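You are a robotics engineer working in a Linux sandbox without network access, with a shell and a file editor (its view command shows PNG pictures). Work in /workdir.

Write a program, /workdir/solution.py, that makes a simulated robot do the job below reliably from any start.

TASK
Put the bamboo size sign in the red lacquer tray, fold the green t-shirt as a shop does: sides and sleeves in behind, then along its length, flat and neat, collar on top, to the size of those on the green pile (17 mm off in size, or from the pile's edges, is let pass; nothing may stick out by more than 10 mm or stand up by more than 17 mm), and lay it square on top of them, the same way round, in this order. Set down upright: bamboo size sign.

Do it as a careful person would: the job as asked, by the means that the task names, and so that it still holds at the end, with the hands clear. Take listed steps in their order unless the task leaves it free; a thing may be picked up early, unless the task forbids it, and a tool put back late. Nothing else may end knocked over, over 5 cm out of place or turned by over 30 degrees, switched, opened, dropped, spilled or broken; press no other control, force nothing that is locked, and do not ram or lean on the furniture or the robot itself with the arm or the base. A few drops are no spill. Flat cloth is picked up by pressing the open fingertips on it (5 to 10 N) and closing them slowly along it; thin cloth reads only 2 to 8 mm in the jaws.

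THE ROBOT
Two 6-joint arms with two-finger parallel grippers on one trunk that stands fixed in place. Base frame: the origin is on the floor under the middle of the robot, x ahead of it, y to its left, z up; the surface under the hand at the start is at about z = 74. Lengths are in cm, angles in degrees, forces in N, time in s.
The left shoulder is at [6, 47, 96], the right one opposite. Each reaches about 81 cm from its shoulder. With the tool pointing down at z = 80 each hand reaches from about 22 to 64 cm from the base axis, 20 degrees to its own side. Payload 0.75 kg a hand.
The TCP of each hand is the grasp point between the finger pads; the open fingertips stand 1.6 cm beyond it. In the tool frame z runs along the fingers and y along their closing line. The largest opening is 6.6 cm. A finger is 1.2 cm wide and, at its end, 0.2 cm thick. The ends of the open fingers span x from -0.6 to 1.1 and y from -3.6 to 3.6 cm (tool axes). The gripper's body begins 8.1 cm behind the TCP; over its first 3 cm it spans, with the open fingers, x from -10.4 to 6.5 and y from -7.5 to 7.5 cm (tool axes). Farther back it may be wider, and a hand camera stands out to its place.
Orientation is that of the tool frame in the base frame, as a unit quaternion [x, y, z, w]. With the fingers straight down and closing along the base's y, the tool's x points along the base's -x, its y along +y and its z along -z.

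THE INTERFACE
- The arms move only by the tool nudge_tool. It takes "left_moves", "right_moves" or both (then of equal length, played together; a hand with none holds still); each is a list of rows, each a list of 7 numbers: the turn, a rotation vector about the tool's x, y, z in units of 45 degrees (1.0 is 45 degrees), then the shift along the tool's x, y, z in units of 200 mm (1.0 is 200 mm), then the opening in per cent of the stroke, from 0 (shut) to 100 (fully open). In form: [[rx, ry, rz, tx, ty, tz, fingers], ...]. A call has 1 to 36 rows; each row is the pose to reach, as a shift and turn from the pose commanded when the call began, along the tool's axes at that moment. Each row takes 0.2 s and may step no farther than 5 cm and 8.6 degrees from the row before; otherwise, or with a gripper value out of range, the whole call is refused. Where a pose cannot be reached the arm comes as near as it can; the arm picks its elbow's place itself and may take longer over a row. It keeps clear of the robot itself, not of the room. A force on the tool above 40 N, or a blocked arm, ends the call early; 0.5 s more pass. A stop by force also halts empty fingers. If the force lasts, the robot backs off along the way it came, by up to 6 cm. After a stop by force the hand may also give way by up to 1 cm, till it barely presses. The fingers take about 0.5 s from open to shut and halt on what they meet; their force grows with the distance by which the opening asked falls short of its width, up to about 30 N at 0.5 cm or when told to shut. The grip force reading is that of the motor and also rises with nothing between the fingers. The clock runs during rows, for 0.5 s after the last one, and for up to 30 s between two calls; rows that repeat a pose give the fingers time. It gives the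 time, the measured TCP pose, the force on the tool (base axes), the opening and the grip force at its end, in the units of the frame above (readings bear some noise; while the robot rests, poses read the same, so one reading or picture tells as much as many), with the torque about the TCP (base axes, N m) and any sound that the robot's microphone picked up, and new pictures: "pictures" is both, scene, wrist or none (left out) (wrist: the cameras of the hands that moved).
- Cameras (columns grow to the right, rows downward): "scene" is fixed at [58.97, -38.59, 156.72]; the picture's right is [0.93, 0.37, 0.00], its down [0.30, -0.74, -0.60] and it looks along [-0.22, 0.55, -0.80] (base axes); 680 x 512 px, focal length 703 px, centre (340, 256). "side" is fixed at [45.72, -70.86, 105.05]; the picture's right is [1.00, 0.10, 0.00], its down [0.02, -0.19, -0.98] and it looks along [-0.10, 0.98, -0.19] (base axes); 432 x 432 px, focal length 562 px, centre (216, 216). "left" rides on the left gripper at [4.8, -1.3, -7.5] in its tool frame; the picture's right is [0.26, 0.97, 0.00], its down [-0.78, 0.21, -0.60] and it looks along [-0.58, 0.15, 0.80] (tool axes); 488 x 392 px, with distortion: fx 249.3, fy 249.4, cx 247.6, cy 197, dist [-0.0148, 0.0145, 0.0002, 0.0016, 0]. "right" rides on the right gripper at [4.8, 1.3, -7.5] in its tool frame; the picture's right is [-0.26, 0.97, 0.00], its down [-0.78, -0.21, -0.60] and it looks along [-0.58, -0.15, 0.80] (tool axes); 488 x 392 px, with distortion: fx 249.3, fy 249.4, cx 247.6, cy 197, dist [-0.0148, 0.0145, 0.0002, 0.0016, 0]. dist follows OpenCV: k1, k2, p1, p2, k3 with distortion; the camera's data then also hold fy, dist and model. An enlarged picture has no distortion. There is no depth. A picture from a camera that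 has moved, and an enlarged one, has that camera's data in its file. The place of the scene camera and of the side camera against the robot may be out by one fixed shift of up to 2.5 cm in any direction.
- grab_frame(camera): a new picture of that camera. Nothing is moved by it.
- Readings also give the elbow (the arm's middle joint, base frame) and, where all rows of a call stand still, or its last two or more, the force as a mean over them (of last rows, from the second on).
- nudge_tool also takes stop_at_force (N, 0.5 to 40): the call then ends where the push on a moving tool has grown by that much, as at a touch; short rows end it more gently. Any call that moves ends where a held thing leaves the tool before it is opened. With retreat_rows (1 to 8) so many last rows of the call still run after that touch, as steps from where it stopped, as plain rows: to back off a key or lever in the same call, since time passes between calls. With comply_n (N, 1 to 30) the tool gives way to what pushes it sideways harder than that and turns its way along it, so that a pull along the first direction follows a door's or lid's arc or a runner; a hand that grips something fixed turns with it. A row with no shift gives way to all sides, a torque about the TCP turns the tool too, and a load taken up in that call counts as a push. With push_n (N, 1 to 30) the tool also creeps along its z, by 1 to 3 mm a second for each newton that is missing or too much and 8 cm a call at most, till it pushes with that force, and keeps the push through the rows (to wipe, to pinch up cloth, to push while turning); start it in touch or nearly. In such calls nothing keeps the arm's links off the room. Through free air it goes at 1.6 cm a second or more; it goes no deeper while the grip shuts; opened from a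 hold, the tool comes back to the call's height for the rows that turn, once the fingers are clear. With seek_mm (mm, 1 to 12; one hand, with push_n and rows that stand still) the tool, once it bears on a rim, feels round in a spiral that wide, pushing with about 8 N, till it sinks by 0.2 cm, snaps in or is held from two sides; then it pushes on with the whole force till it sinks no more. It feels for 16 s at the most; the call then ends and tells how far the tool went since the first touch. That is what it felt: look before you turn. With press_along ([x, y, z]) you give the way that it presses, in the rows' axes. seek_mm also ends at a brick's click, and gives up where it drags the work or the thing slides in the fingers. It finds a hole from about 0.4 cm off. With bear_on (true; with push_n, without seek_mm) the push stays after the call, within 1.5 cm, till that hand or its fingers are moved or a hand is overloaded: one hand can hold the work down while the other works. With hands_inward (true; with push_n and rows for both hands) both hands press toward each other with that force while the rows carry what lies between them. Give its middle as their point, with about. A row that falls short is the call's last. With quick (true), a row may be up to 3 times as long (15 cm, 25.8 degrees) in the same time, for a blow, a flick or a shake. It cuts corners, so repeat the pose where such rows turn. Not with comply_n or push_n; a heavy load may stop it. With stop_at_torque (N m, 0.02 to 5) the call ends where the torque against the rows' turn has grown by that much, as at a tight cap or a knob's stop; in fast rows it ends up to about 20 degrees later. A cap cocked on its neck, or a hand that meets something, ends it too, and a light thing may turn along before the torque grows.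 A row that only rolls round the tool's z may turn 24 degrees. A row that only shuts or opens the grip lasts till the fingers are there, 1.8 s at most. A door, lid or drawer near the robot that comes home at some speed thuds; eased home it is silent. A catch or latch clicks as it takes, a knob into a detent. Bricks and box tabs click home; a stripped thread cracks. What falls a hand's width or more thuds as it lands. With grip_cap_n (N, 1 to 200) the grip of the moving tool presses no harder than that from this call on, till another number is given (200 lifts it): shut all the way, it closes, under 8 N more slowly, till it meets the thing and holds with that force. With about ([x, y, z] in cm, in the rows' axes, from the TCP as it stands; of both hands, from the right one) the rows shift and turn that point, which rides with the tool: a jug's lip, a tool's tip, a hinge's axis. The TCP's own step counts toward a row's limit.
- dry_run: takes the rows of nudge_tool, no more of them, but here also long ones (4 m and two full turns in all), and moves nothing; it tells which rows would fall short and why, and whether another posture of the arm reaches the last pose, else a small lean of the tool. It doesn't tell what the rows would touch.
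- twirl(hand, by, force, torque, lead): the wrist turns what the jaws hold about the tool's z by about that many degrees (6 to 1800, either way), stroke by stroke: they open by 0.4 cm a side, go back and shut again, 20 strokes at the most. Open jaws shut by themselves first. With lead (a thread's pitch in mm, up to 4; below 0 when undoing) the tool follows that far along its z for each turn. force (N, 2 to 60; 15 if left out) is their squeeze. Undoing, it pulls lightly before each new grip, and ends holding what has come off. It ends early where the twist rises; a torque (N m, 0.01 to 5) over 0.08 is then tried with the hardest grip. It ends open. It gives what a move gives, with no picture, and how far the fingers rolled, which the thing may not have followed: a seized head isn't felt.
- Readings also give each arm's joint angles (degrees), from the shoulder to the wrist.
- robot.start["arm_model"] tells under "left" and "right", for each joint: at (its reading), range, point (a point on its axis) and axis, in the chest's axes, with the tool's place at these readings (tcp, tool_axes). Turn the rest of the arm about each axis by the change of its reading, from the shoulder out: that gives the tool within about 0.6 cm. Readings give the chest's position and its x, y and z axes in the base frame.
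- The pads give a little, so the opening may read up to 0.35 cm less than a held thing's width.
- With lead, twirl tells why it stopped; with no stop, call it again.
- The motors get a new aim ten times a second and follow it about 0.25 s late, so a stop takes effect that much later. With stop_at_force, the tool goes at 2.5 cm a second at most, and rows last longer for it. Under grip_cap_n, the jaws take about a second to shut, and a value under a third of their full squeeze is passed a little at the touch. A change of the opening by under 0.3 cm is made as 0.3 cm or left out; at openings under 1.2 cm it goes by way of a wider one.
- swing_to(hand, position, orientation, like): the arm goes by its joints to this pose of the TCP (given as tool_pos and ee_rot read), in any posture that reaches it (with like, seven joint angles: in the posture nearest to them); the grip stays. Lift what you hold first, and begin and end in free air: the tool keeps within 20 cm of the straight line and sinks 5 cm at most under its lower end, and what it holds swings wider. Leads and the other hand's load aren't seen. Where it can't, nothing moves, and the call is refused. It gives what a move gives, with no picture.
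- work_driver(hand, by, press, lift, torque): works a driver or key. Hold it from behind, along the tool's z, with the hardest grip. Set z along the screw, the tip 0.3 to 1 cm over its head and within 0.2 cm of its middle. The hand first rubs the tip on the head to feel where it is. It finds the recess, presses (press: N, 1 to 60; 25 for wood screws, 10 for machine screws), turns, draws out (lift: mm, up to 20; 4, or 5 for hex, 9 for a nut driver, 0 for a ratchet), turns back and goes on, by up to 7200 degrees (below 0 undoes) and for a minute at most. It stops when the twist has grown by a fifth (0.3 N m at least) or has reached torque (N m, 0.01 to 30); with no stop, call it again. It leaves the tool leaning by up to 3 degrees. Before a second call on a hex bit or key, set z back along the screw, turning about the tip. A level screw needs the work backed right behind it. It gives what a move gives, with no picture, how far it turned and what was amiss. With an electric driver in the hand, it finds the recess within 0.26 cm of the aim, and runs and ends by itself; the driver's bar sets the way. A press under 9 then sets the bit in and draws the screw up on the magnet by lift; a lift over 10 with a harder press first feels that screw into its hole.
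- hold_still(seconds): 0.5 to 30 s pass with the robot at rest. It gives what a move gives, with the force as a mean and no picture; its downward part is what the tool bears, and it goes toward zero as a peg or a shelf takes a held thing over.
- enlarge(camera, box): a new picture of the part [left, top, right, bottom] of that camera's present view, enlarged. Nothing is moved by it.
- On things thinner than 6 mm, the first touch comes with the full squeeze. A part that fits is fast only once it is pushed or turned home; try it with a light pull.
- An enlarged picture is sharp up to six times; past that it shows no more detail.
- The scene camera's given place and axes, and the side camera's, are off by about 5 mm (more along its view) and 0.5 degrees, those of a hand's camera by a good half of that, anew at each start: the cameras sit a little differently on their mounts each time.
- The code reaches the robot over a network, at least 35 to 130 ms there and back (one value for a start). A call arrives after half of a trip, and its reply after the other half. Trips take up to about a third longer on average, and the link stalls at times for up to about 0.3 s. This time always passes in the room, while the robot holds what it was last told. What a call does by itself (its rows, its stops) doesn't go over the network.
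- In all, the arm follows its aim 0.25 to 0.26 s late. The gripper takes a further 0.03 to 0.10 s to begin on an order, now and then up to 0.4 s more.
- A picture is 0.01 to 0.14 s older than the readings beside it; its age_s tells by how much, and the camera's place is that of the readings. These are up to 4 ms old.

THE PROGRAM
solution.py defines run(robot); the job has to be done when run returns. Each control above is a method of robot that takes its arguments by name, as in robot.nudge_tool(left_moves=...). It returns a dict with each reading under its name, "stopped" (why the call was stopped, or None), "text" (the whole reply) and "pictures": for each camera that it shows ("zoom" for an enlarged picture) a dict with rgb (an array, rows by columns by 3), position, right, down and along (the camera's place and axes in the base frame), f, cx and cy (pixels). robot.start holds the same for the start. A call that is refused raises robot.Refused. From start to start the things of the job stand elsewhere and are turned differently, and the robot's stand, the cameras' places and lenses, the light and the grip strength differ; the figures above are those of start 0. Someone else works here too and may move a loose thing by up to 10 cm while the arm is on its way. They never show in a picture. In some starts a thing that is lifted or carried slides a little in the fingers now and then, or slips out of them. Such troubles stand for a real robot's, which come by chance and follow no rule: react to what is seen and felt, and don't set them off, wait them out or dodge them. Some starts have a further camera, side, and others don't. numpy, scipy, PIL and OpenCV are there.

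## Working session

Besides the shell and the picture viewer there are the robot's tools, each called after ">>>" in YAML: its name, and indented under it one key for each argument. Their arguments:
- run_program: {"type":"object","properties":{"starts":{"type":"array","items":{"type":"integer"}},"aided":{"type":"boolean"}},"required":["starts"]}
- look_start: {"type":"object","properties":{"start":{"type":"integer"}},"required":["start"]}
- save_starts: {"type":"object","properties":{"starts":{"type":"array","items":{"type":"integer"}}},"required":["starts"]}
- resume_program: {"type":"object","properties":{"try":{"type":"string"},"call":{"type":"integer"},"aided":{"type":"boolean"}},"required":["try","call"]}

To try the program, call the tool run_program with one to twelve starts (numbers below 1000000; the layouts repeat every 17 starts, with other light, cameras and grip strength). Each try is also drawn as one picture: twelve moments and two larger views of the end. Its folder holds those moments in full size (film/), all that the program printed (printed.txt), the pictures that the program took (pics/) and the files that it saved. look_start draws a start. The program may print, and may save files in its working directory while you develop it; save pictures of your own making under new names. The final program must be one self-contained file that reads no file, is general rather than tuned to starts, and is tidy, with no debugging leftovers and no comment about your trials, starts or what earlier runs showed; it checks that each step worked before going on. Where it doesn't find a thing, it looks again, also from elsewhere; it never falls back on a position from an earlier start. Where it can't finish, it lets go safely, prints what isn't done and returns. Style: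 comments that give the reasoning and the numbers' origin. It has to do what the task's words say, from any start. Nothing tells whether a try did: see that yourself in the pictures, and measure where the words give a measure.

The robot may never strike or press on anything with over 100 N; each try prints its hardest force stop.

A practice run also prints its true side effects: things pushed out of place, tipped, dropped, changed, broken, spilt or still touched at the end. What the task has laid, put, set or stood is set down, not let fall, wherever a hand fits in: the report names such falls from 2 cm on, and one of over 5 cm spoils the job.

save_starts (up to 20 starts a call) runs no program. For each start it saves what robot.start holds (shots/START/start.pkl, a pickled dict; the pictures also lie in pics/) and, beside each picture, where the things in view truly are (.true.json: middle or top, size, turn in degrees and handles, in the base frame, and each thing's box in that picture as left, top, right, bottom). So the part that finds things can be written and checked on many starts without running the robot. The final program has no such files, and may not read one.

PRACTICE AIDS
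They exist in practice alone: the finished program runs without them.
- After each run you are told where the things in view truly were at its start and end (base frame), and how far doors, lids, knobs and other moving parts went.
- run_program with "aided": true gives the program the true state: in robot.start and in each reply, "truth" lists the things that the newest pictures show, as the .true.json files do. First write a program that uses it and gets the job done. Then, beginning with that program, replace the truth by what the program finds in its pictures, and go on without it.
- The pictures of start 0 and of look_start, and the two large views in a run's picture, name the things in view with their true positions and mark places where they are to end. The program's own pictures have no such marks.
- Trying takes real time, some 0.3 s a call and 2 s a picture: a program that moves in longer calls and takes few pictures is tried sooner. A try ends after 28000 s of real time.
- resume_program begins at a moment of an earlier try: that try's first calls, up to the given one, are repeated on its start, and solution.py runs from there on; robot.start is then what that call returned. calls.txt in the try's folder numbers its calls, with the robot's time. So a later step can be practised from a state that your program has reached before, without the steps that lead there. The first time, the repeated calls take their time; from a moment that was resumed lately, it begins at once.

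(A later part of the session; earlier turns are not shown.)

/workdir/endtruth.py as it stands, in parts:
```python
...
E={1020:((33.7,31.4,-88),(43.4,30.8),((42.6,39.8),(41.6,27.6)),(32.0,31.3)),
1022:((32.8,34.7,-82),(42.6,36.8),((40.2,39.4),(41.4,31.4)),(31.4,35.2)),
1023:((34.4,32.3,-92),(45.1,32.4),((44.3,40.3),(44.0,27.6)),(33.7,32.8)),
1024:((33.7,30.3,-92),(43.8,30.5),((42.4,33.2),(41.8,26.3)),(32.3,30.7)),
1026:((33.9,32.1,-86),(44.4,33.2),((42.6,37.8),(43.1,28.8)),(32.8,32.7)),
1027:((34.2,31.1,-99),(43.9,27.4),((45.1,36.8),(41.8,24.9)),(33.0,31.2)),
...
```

```bash
cd /workdir; cmp solution.py old/final_031.py && echo same; tail -20 endtruth.py; cat endf.py | head -60; ls runs | tail -15
```

```text
same
1125:((34.5,32.5,-92),(44.6,32.6),((42.5,36.1),(41.6,28.1)),(33.0,32.7)),
1128:((33.9,32.0,-85),(44.4,32.7),((42.9,34.8),(42.7,27.2)),(33.0,32.0)),
1129:((34.2,30.7,-99),(43.5,30.5),((44.1,33.2),(41.9,23.5)),(32.4,30.9)),
1130:((30.5,31.5,-89),(41.1,30.8),((39.5,35.0),(40.0,27.1)),(29.8,31.6)),
1131:((33.5,29.8,-93),(43.2,29.5),((41.6,31.2),(39.9,24.0)),(31.7,29.3)),
1134:((38.2,30.2,-89),(47.7,27.9),((45.8,32.4),(44.9,26.5)),(36.0,29.8)),
})
E.update({
1224:((33.6,31.4,-89),(43.1,32.4),((41.9,35.7),(41.0,27.1)),(31.9,31.3)),
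1226:((32.7,34.6,-82),(42.6,37.1),((41.1,38.6),(41.5,33.1)),(31.5,35.0)),
1227:((34.5,32.3,-92),(45.2,32.9),((43.3,33.5),(43.3,25.3)),(33.6,32.6)),
1229:((33.4,32.6,-88),(43.4,32.4),((43.0,37.7),(41.1,26.0)),(32.2,32.2)),
1231:((34.1,31.0,-99),(43.1,29.3),((44.7,33.2),(39.8,22.9)),(32.4,31.3)),
1232:((30.4,32.1,-90),(40.4,32.5),((39.6,35.8),(40.7,28.6)),(29.5,32.5)),
1234:((37.1,29.1,-84),(46.8,29.4),((46.4,33.9),(46.8,25.0)),(36.0,29.3)),
1236:((38.0,29.6,-89),(48.2,29.1),((46.1,33.8),(45.5,25.8)),(36.5,29.3)),
1237:((33.5,29.8,-89),(43.3,28.5),((41.8,34.6),(42.8,20.9)),(32.3,29.4)),
1238:((33.1,29.5,-91),(42.5,30.2),((42.6,32.5),(41.2,24.8)),(31.4,29.6)),
1240:((38.8,31.3,-96),(48.0,32.0),((47.0,32.1),(45.2,26.5)),(36.5,31.3)),
})
"""python3 endf.py RUN cols cams [starts] : ends of final-file runs, rectified in the true pile frame"""
from rl import *
from endtruth import E
import json
run=int(sys.argv[1]); ims=[]; s=float(os.environ.get('S',14)); Z=float(os.environ.get('Z',79.5))
def pic(f):
    c=json.load(open(f[:-3]+'json')); c={k:np.array(v) if isinstance(v,list) else v for k,v in c.items()}; c['rgb']=np.array(Image.open(f).convert('RGB')); return c
def views(i):
    d=f'runs/{run:03}_start{i}/pics'; F={c:sorted(glob.glob(f'{d}/*_{c}.png')) for c in CAMERAS}
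    piv={'left':vec(31,39,116),'right':vec(40,-37,114)}; V={}; G={}
    for c in CAMERAS:
        p=pic(F[c][1]); G[c]=table_colour(p); V[c]=View(p,G[c],piv.get(c,p['position']),(.6,2.5) if c in HANDS else (1.3,.5))
    adjust(list(V.values()),[],true_shapes(truth(i%17)))
    return {c:View(pic(F[c][-1]),G[c],V[c].pivot,(.03,.05),V[c].error) for c in CAMERAS}
for i in list(map(int,sys.argv[4:])) or starts(run):
    pl=Shape('green',np.zeros((1,2)),0,[0],vec(*E[i][0])+(0,0,90)); V=views(i)
    a,b=pl.local(cloth_outline([V['left']],[],79.2,79.7).points).T; k=(abs(a)<16)&(abs(b)<14); a,b=a[k],b[k]
    print(i,'neck',pl.local(vec(*E[i][1])).round(1),'hem',*pl.local(np.array(E[i][2])).round(1),'mid',pl.local(vec(*E[i][3])).round(1),'outline along',np.percentile(a,(1,99.5)).round(1),'across',np.percentile(b,(1,99)).round(1))
    for c in sys.argv[3].split(','):
        v=V[c]; o,ax=v.camera(); cam={**v.picture,'position':o,'right':ax[:,0],'down':ax[:,1],'along':ax[:,2]}
        A,B=np.meshgrid(np.arange(15,-15,-1/s),np.arange(13,-13,-1/s),indexing='ij'); y=pl.yaw
        uv=(project(cam,at(pl.pose,Z)+A[...,None]*heading(y)+B[...,None]*heading(y+90))-.5).astype(np.float32)
        im=cv2.remap(cam['rgb'],uv[...,0],uv[...,1],cv2.INTER_CUBIC); g=np.median(im[100:-100,100:-100,1]); im=np.clip((im-.3*g)*170/(.7*g),0,255).astype(np.uint8)
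        for m,col in ((0,(255,0,0)),(1.7,(255,255,0)),(-1.7,(255,255,0))):
            cv2.rectangle(im,(int((13-9.45-m)*s),int((15-11.45-m)*s)),(int((13+9.45+m)*s),int((15+11.45+m)*s)),col,1)
        ims.append(label(im,f'{i} {c}'))
grid(ims,int(sys.argv[2]))
028_start1240
029_start1228
030_start1228
031_start1228
031_start1237
031_start1326
031_start1327
031_start1330
031_start1332
031_start1333
031_start1335
031_start1337
031_start1338
031_start1339
031_start1341
```

```bash
cd /workdir; cat >> endtruth.py <<'EOF'
E.update({
1237:((33.7,29.8,-91),(42.5,29.5),((40.9,32.2),(39.9,27.1)),(30.8,29.9)),
1326:((33.8,31.5,-88),(42.9,31.7),((41.5,33.1),(40.5,28.2)),(31.3,31.5)),
1327:((33.3,29.7,-93),(43.3,28.1),((40.9,30.5),(39.8,24.8)),(31.4,29.5)),
1330:((33.5,30.5,-91),(42.6,29.8),((43.1,31.3),(40.5,26.6)),(31.6,30.6)),
1332:((33.6,32.1,-87),(43.8,33.2),((42.2,35.9),(42.7,29.8)),(32.6,32.9)),
1333:((34.0,31.2,-100),(44.0,30.0),((43.1,30.2),(40.6,25.9)),(32.3,31.5)),
1335:((33.4,29.9,-94),(43.2,28.4),((42.4,32.9),(42.0,25.3)),(32.0,30.5)),
1337:((33.0,30.1,-93),(43.5,30.5),((41.5,32.2),(41.3,27.1)),(31.7,30.5)),
1338:((38.0,30.4,-90),(47.6,29.5),((46.7,31.2),(46.6,26.7)),(36.3,30.5)),
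1339:((33.6,29.9,-89),(42.9,29.2),((41.4,31.1),(39.9,25.3)),(31.3,29.4)),
1341:((33.7,30.6,-86),(43.2,30.2),((42.7,35.2),(41.5,26.3)),(32.0,30.2))
})
EOF
S=14 python3 endf.py 31 4 left 1237 1326 1327 1330 1332 1333 1335 1337 1338 1339 1341; cp v/a.jpg v/e31.jpg; python3 t73.py 31; cp v/a.jpg v/o31.jpg; cat t73.py t74.py
```

```text
1237 neck [ 8.8 -0.1] hem [7.2 2.5] [ 6.2 -2.6] mid [-2.9  0. ] outline along [-12.9   9.8] across [-8.8  9.5]
1326 neck [ 9.1 -0.1] hem [7.8 1.3] [ 6.6 -3.5] mid [-2.5  0.1] outline along [-12.8  10.3] across [-9.   9.5]
1327 neck [10.1 -1.1] hem [7.5 1.2] [ 6.7 -4.6] mid [-1.9 -0.3] outline along [-12.4  11. ] across [-9.4  9.3]
1330 neck [ 9.1 -0.5] hem [9.6 1. ] [ 7.1 -3.8] mid [-1.9  0.1] outline along [-12.2  10.5] across [-9.2  9.2]
1332 neck [10.2  0.6] hem [8.8 3.3] [ 9.  -2.8] mid [-1.   0.9] outline along [-11.1  11.4] across [-8.3 10.8]
1333 neck [10.1  0.6] hem [9.1 0.6] [ 7.4 -4.1] mid [-1.7  0. ] outline along [-12.3  10.5] across [-9.5  9.3]
1335 neck [ 9.9 -0.8] hem [8.8 3.6] [ 8.9 -4. ] mid [-1.4  0.5] outline along [-11.8  11. ] across [-8.8  9.5]
1337 neck [10.5  0.9] hem [8.4 2.5] [ 8.4 -2.6] mid [-1.3  0.3] outline along [-11.6  11.2] across [-8.9  9.7]
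1338 neck [ 9.6 -0.9] hem [8.7 0.8] [ 8.6 -3.7] mid [-1.7  0.1] outline along [-11.7  10.4] across [-9.2  9.6]
1339 neck [ 9.3 -0.9] hem [7.8 1.1] [ 6.2 -4.7] mid [-2.3 -0.5] outline along [-13.3  10.3] across [-9.8  9.3]
1341 neck [ 9.4 -1.1] hem [9.3 4. ] [ 7.5 -4.8] mid [-1.7 -0.3] outline along [-12.1  10.5] across [-9.5  9.4]
from rl import *
run=int(sys.argv[1]); ims=[]
for i in starts(run):
    im=np.array(Image.open(sorted(glob.glob(f'runs/{run:03}_start{i}/film/11_*.png'))[0]).convert('RGB')).astype(float)
    g=(im[...,1]>im[...,0]*1.25)&(im[...,1]>im[...,2]*1.08)&(im[...,1]>40)
    n,l,st,c=cv2.connectedComponentsWithStats(g.astype(np.uint8)); k=1+np.argmax(st[1:,4]); x,y,w,h=st[k,:4]
    r=int(max(w,h*1.25)*.58)
    im=cv2.getRectSubPix(im.astype(np.uint8),(2*r,int(1.6*r)),(x+w/2,y+h/2))
    im=cv2.resize(im,(400,320),interpolation=cv2.INTER_CUBIC); gg=np.median(im[120:200,150:250,1]); im=np.clip((im-.15*gg)*165/(.85*gg),0,255).astype(np.uint8)
    ims.append(label(im,f'{i}'))
grid(ims,4)
from rl import *
import json
ims=[]
for spec in sys.argv[3:]:
    i,names=spec.split(':')
    for n in names.split(','):
        f=glob.glob(f'runs/{sys.argv[1]}_start{i}/pics/{int(n):03}_*.png')[0]
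        im=np.array(Image.open(f).convert('RGB')); im=cv2.resize(im,(488,392)); g=np.percentile(im[...,1],60); im=np.clip((im-.1*g)*150/(.9*g),0,255).astype(np.uint8)
        ims.append(label(im,f'{i} {os.path.basename(f)[:-4]}'))
grid(ims,int(sys.argv[2]))
```

View /workdir/v/e31.jpg

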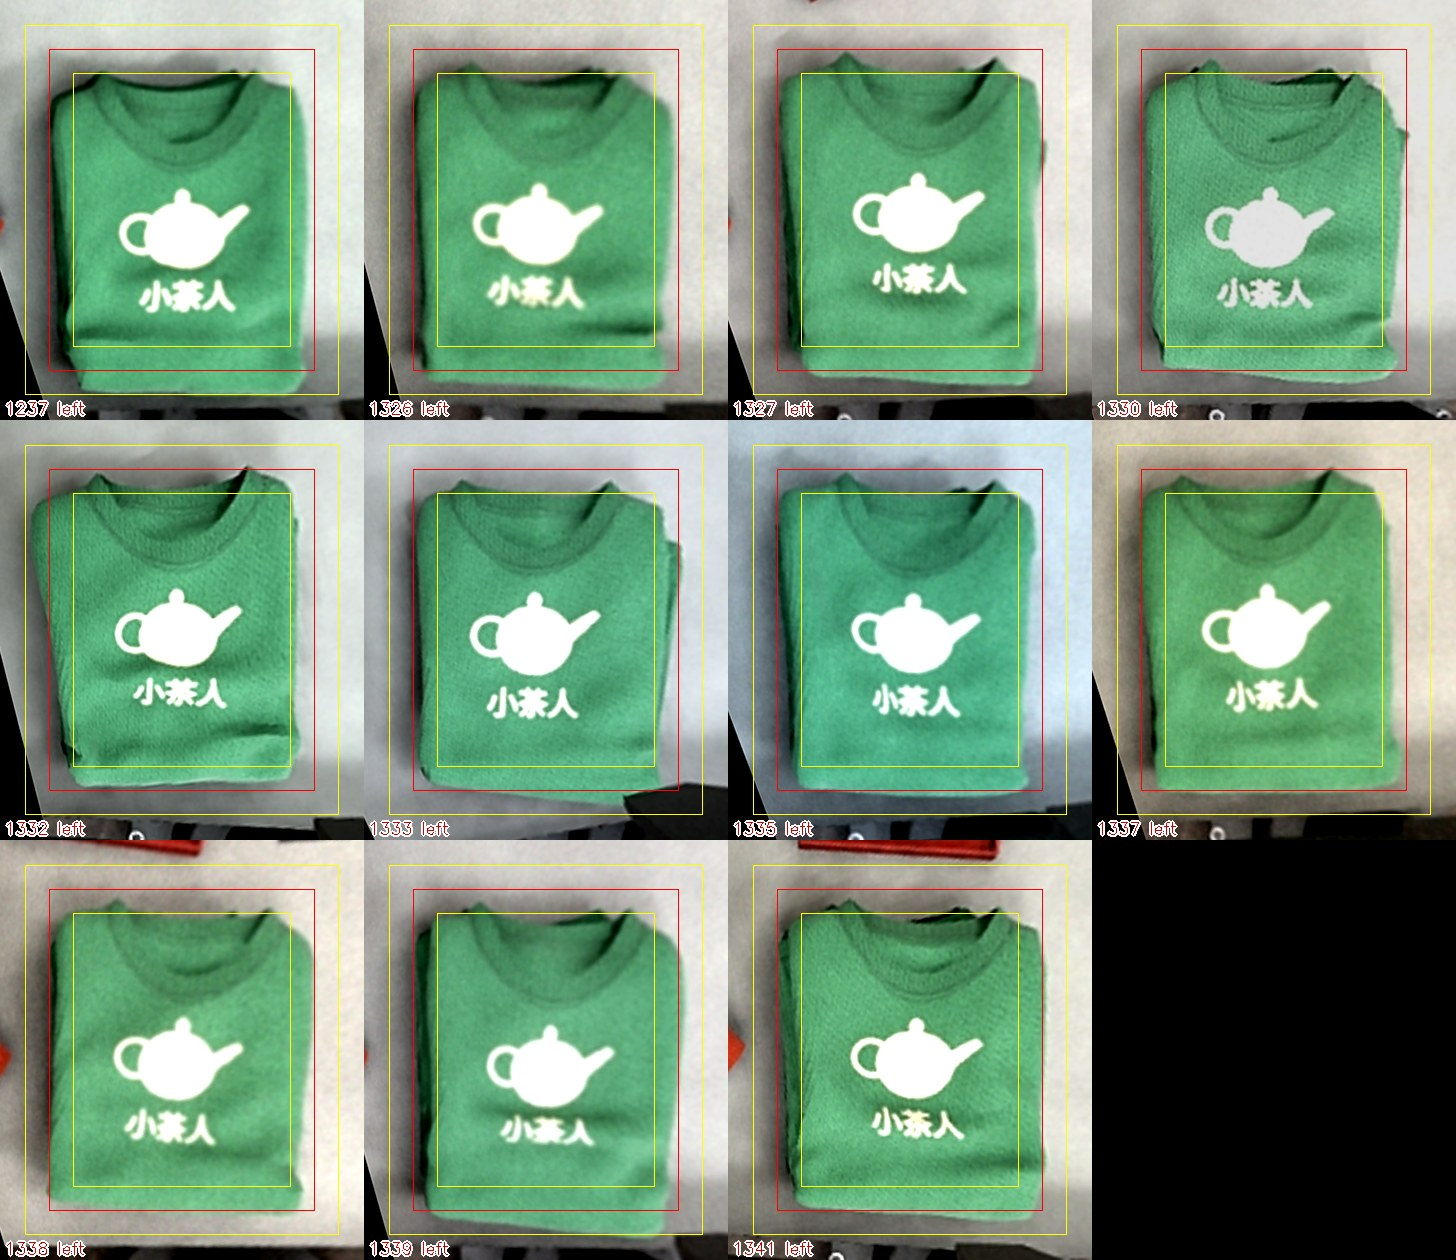

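View /workdir/v/o31.jpg

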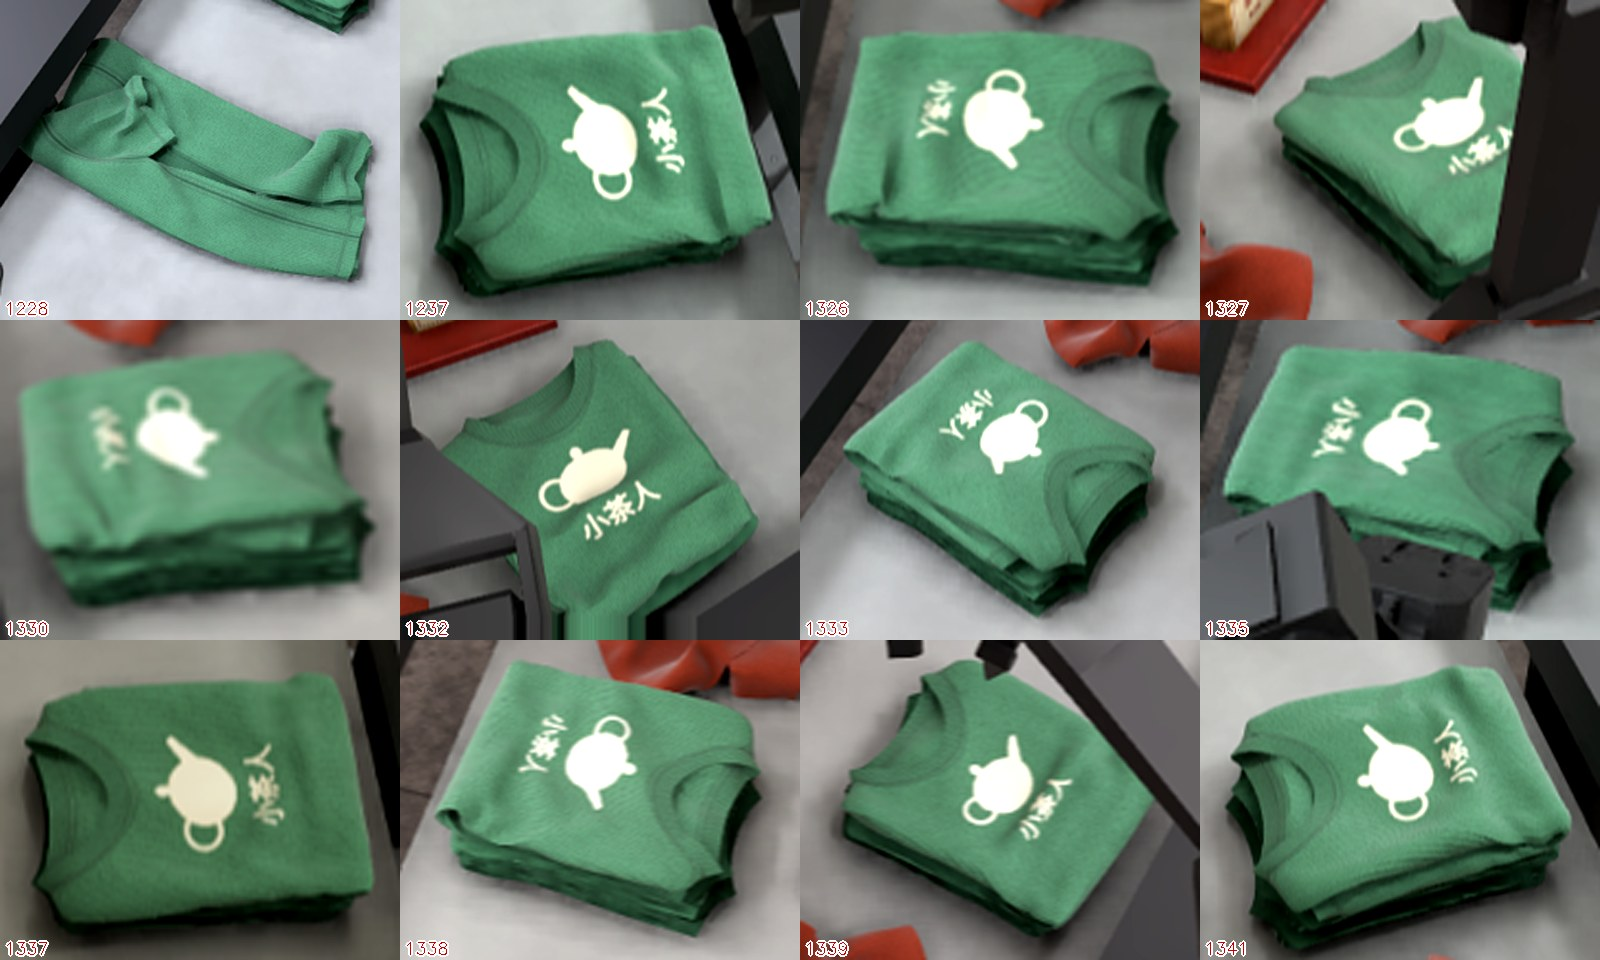

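```bash
cd /workdir; cat runs/031_start1228/printed.txt; cut -c1-260 runs/031_start1228/calls.txt | tail -75; ls runs/031_start1228/pics | grep png | tail -30
```

```text
Trying again: the jaws haven't got it.
Trying again: the jaws haven't got it.
Trying again: the jaws haven't got it.
Not done: fold the t-shirt, lay the t-shirt square on the pile; the jaws haven't got it.
100 137.3 s grab_frame
101 137.3 s grab_frame
102 137.4 s grab_frame
103 140.0 s nudge_tool
104 141.4 s nudge_tool
105 141.4 s grab_frame
106 141.5 s grab_frame
107 143.9 s nudge_tool
108 145.7 s nudge_tool
109 146.4 s nudge_tool
110 147.4 s nudge_tool
111 148.5 s nudge_tool
112 151.1 s nudge_tool
113 152.9 s nudge_tool
114 153.6 s nudge_tool
115 154.8 s nudge_tool
116 156.0 s nudge_tool
117 158.9 s nudge_tool
118 160.7 s nudge_tool
119 161.4 s nudge_tool
120 162.4 s nudge_tool
121 163.8 s nudge_tool
122 164.9 s nudge_tool
123 167.9 s nudge_tool
124 168.0 s grab_frame
125 168.0 s grab_frame
126 168.1 s grab_frame
127 171.2 s nudge_tool
128 172.6 s nudge_tool
129 172.6 s grab_frame
130 172.7 s grab_frame
131 175.0 s nudge_tool
132 176.8 s nudge_tool
133 177.6 s nudge_tool
134 178.5 s nudge_tool
135 179.7 s nudge_tool
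136 182.3 s nudge_tool
137 184.1 s nudge_tool
138 184.9 s nudge_tool
139 185.8 s nudge_tool
140 187.0 s nudge_tool
141 189.9 s nudge_tool
142 191.7 s nudge_tool
143 192.5 s nudge_tool
144 194.7 s nudge_tool
145 196.1 s nudge_tool
146 197.2 s nudge_tool
147 200.2 s nudge_tool
148 200.2 s grab_frame
149 200.3 s grab_frame
150 200.4 s grab_frame
151 203.0 s nudge_tool
152 204.3 s nudge_tool
153 204.4 s grab_frame
154 204.5 s grab_frame
155 206.8 s nudge_tool
156 208.6 s nudge_tool
157 209.4 s nudge_tool
158 210.3 s nudge_tool
159 211.5 s nudge_tool
160 214.1 s nudge_tool
161 215.8 s nudge_tool
162 216.6 s nudge_tool
163 217.6 s nudge_tool
164 218.7 s nudge_tool
165 221.7 s nudge_tool
166 223.4 s nudge_tool
167 224.2 s nudge_tool
168 226.5 s nudge_tool
169 227.9 s nudge_tool
170 229.1 s nudge_tool
171 232.0 s nudge_tool
172 232.1 s grab_frame
173 232.1 s grab_frame
174 232.2 s grab_frame
062_left.png
063_right.png
076_left.png
077_right.png
078_scene.png
081_left.png
082_right.png
089_left.png
090_right.png
091_scene.png
094_left.png
095_right.png
118_left.png
119_right.png
120_scene.png
123_left.png
124_right.png
145_left.png
146_right.png
147_scene.png
150_left.png
151_right.png
172_left.png
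173_right.png
174_scene.png
177_left.png
178_right.png
198_left.png
199_right.png
200_scene.png
```

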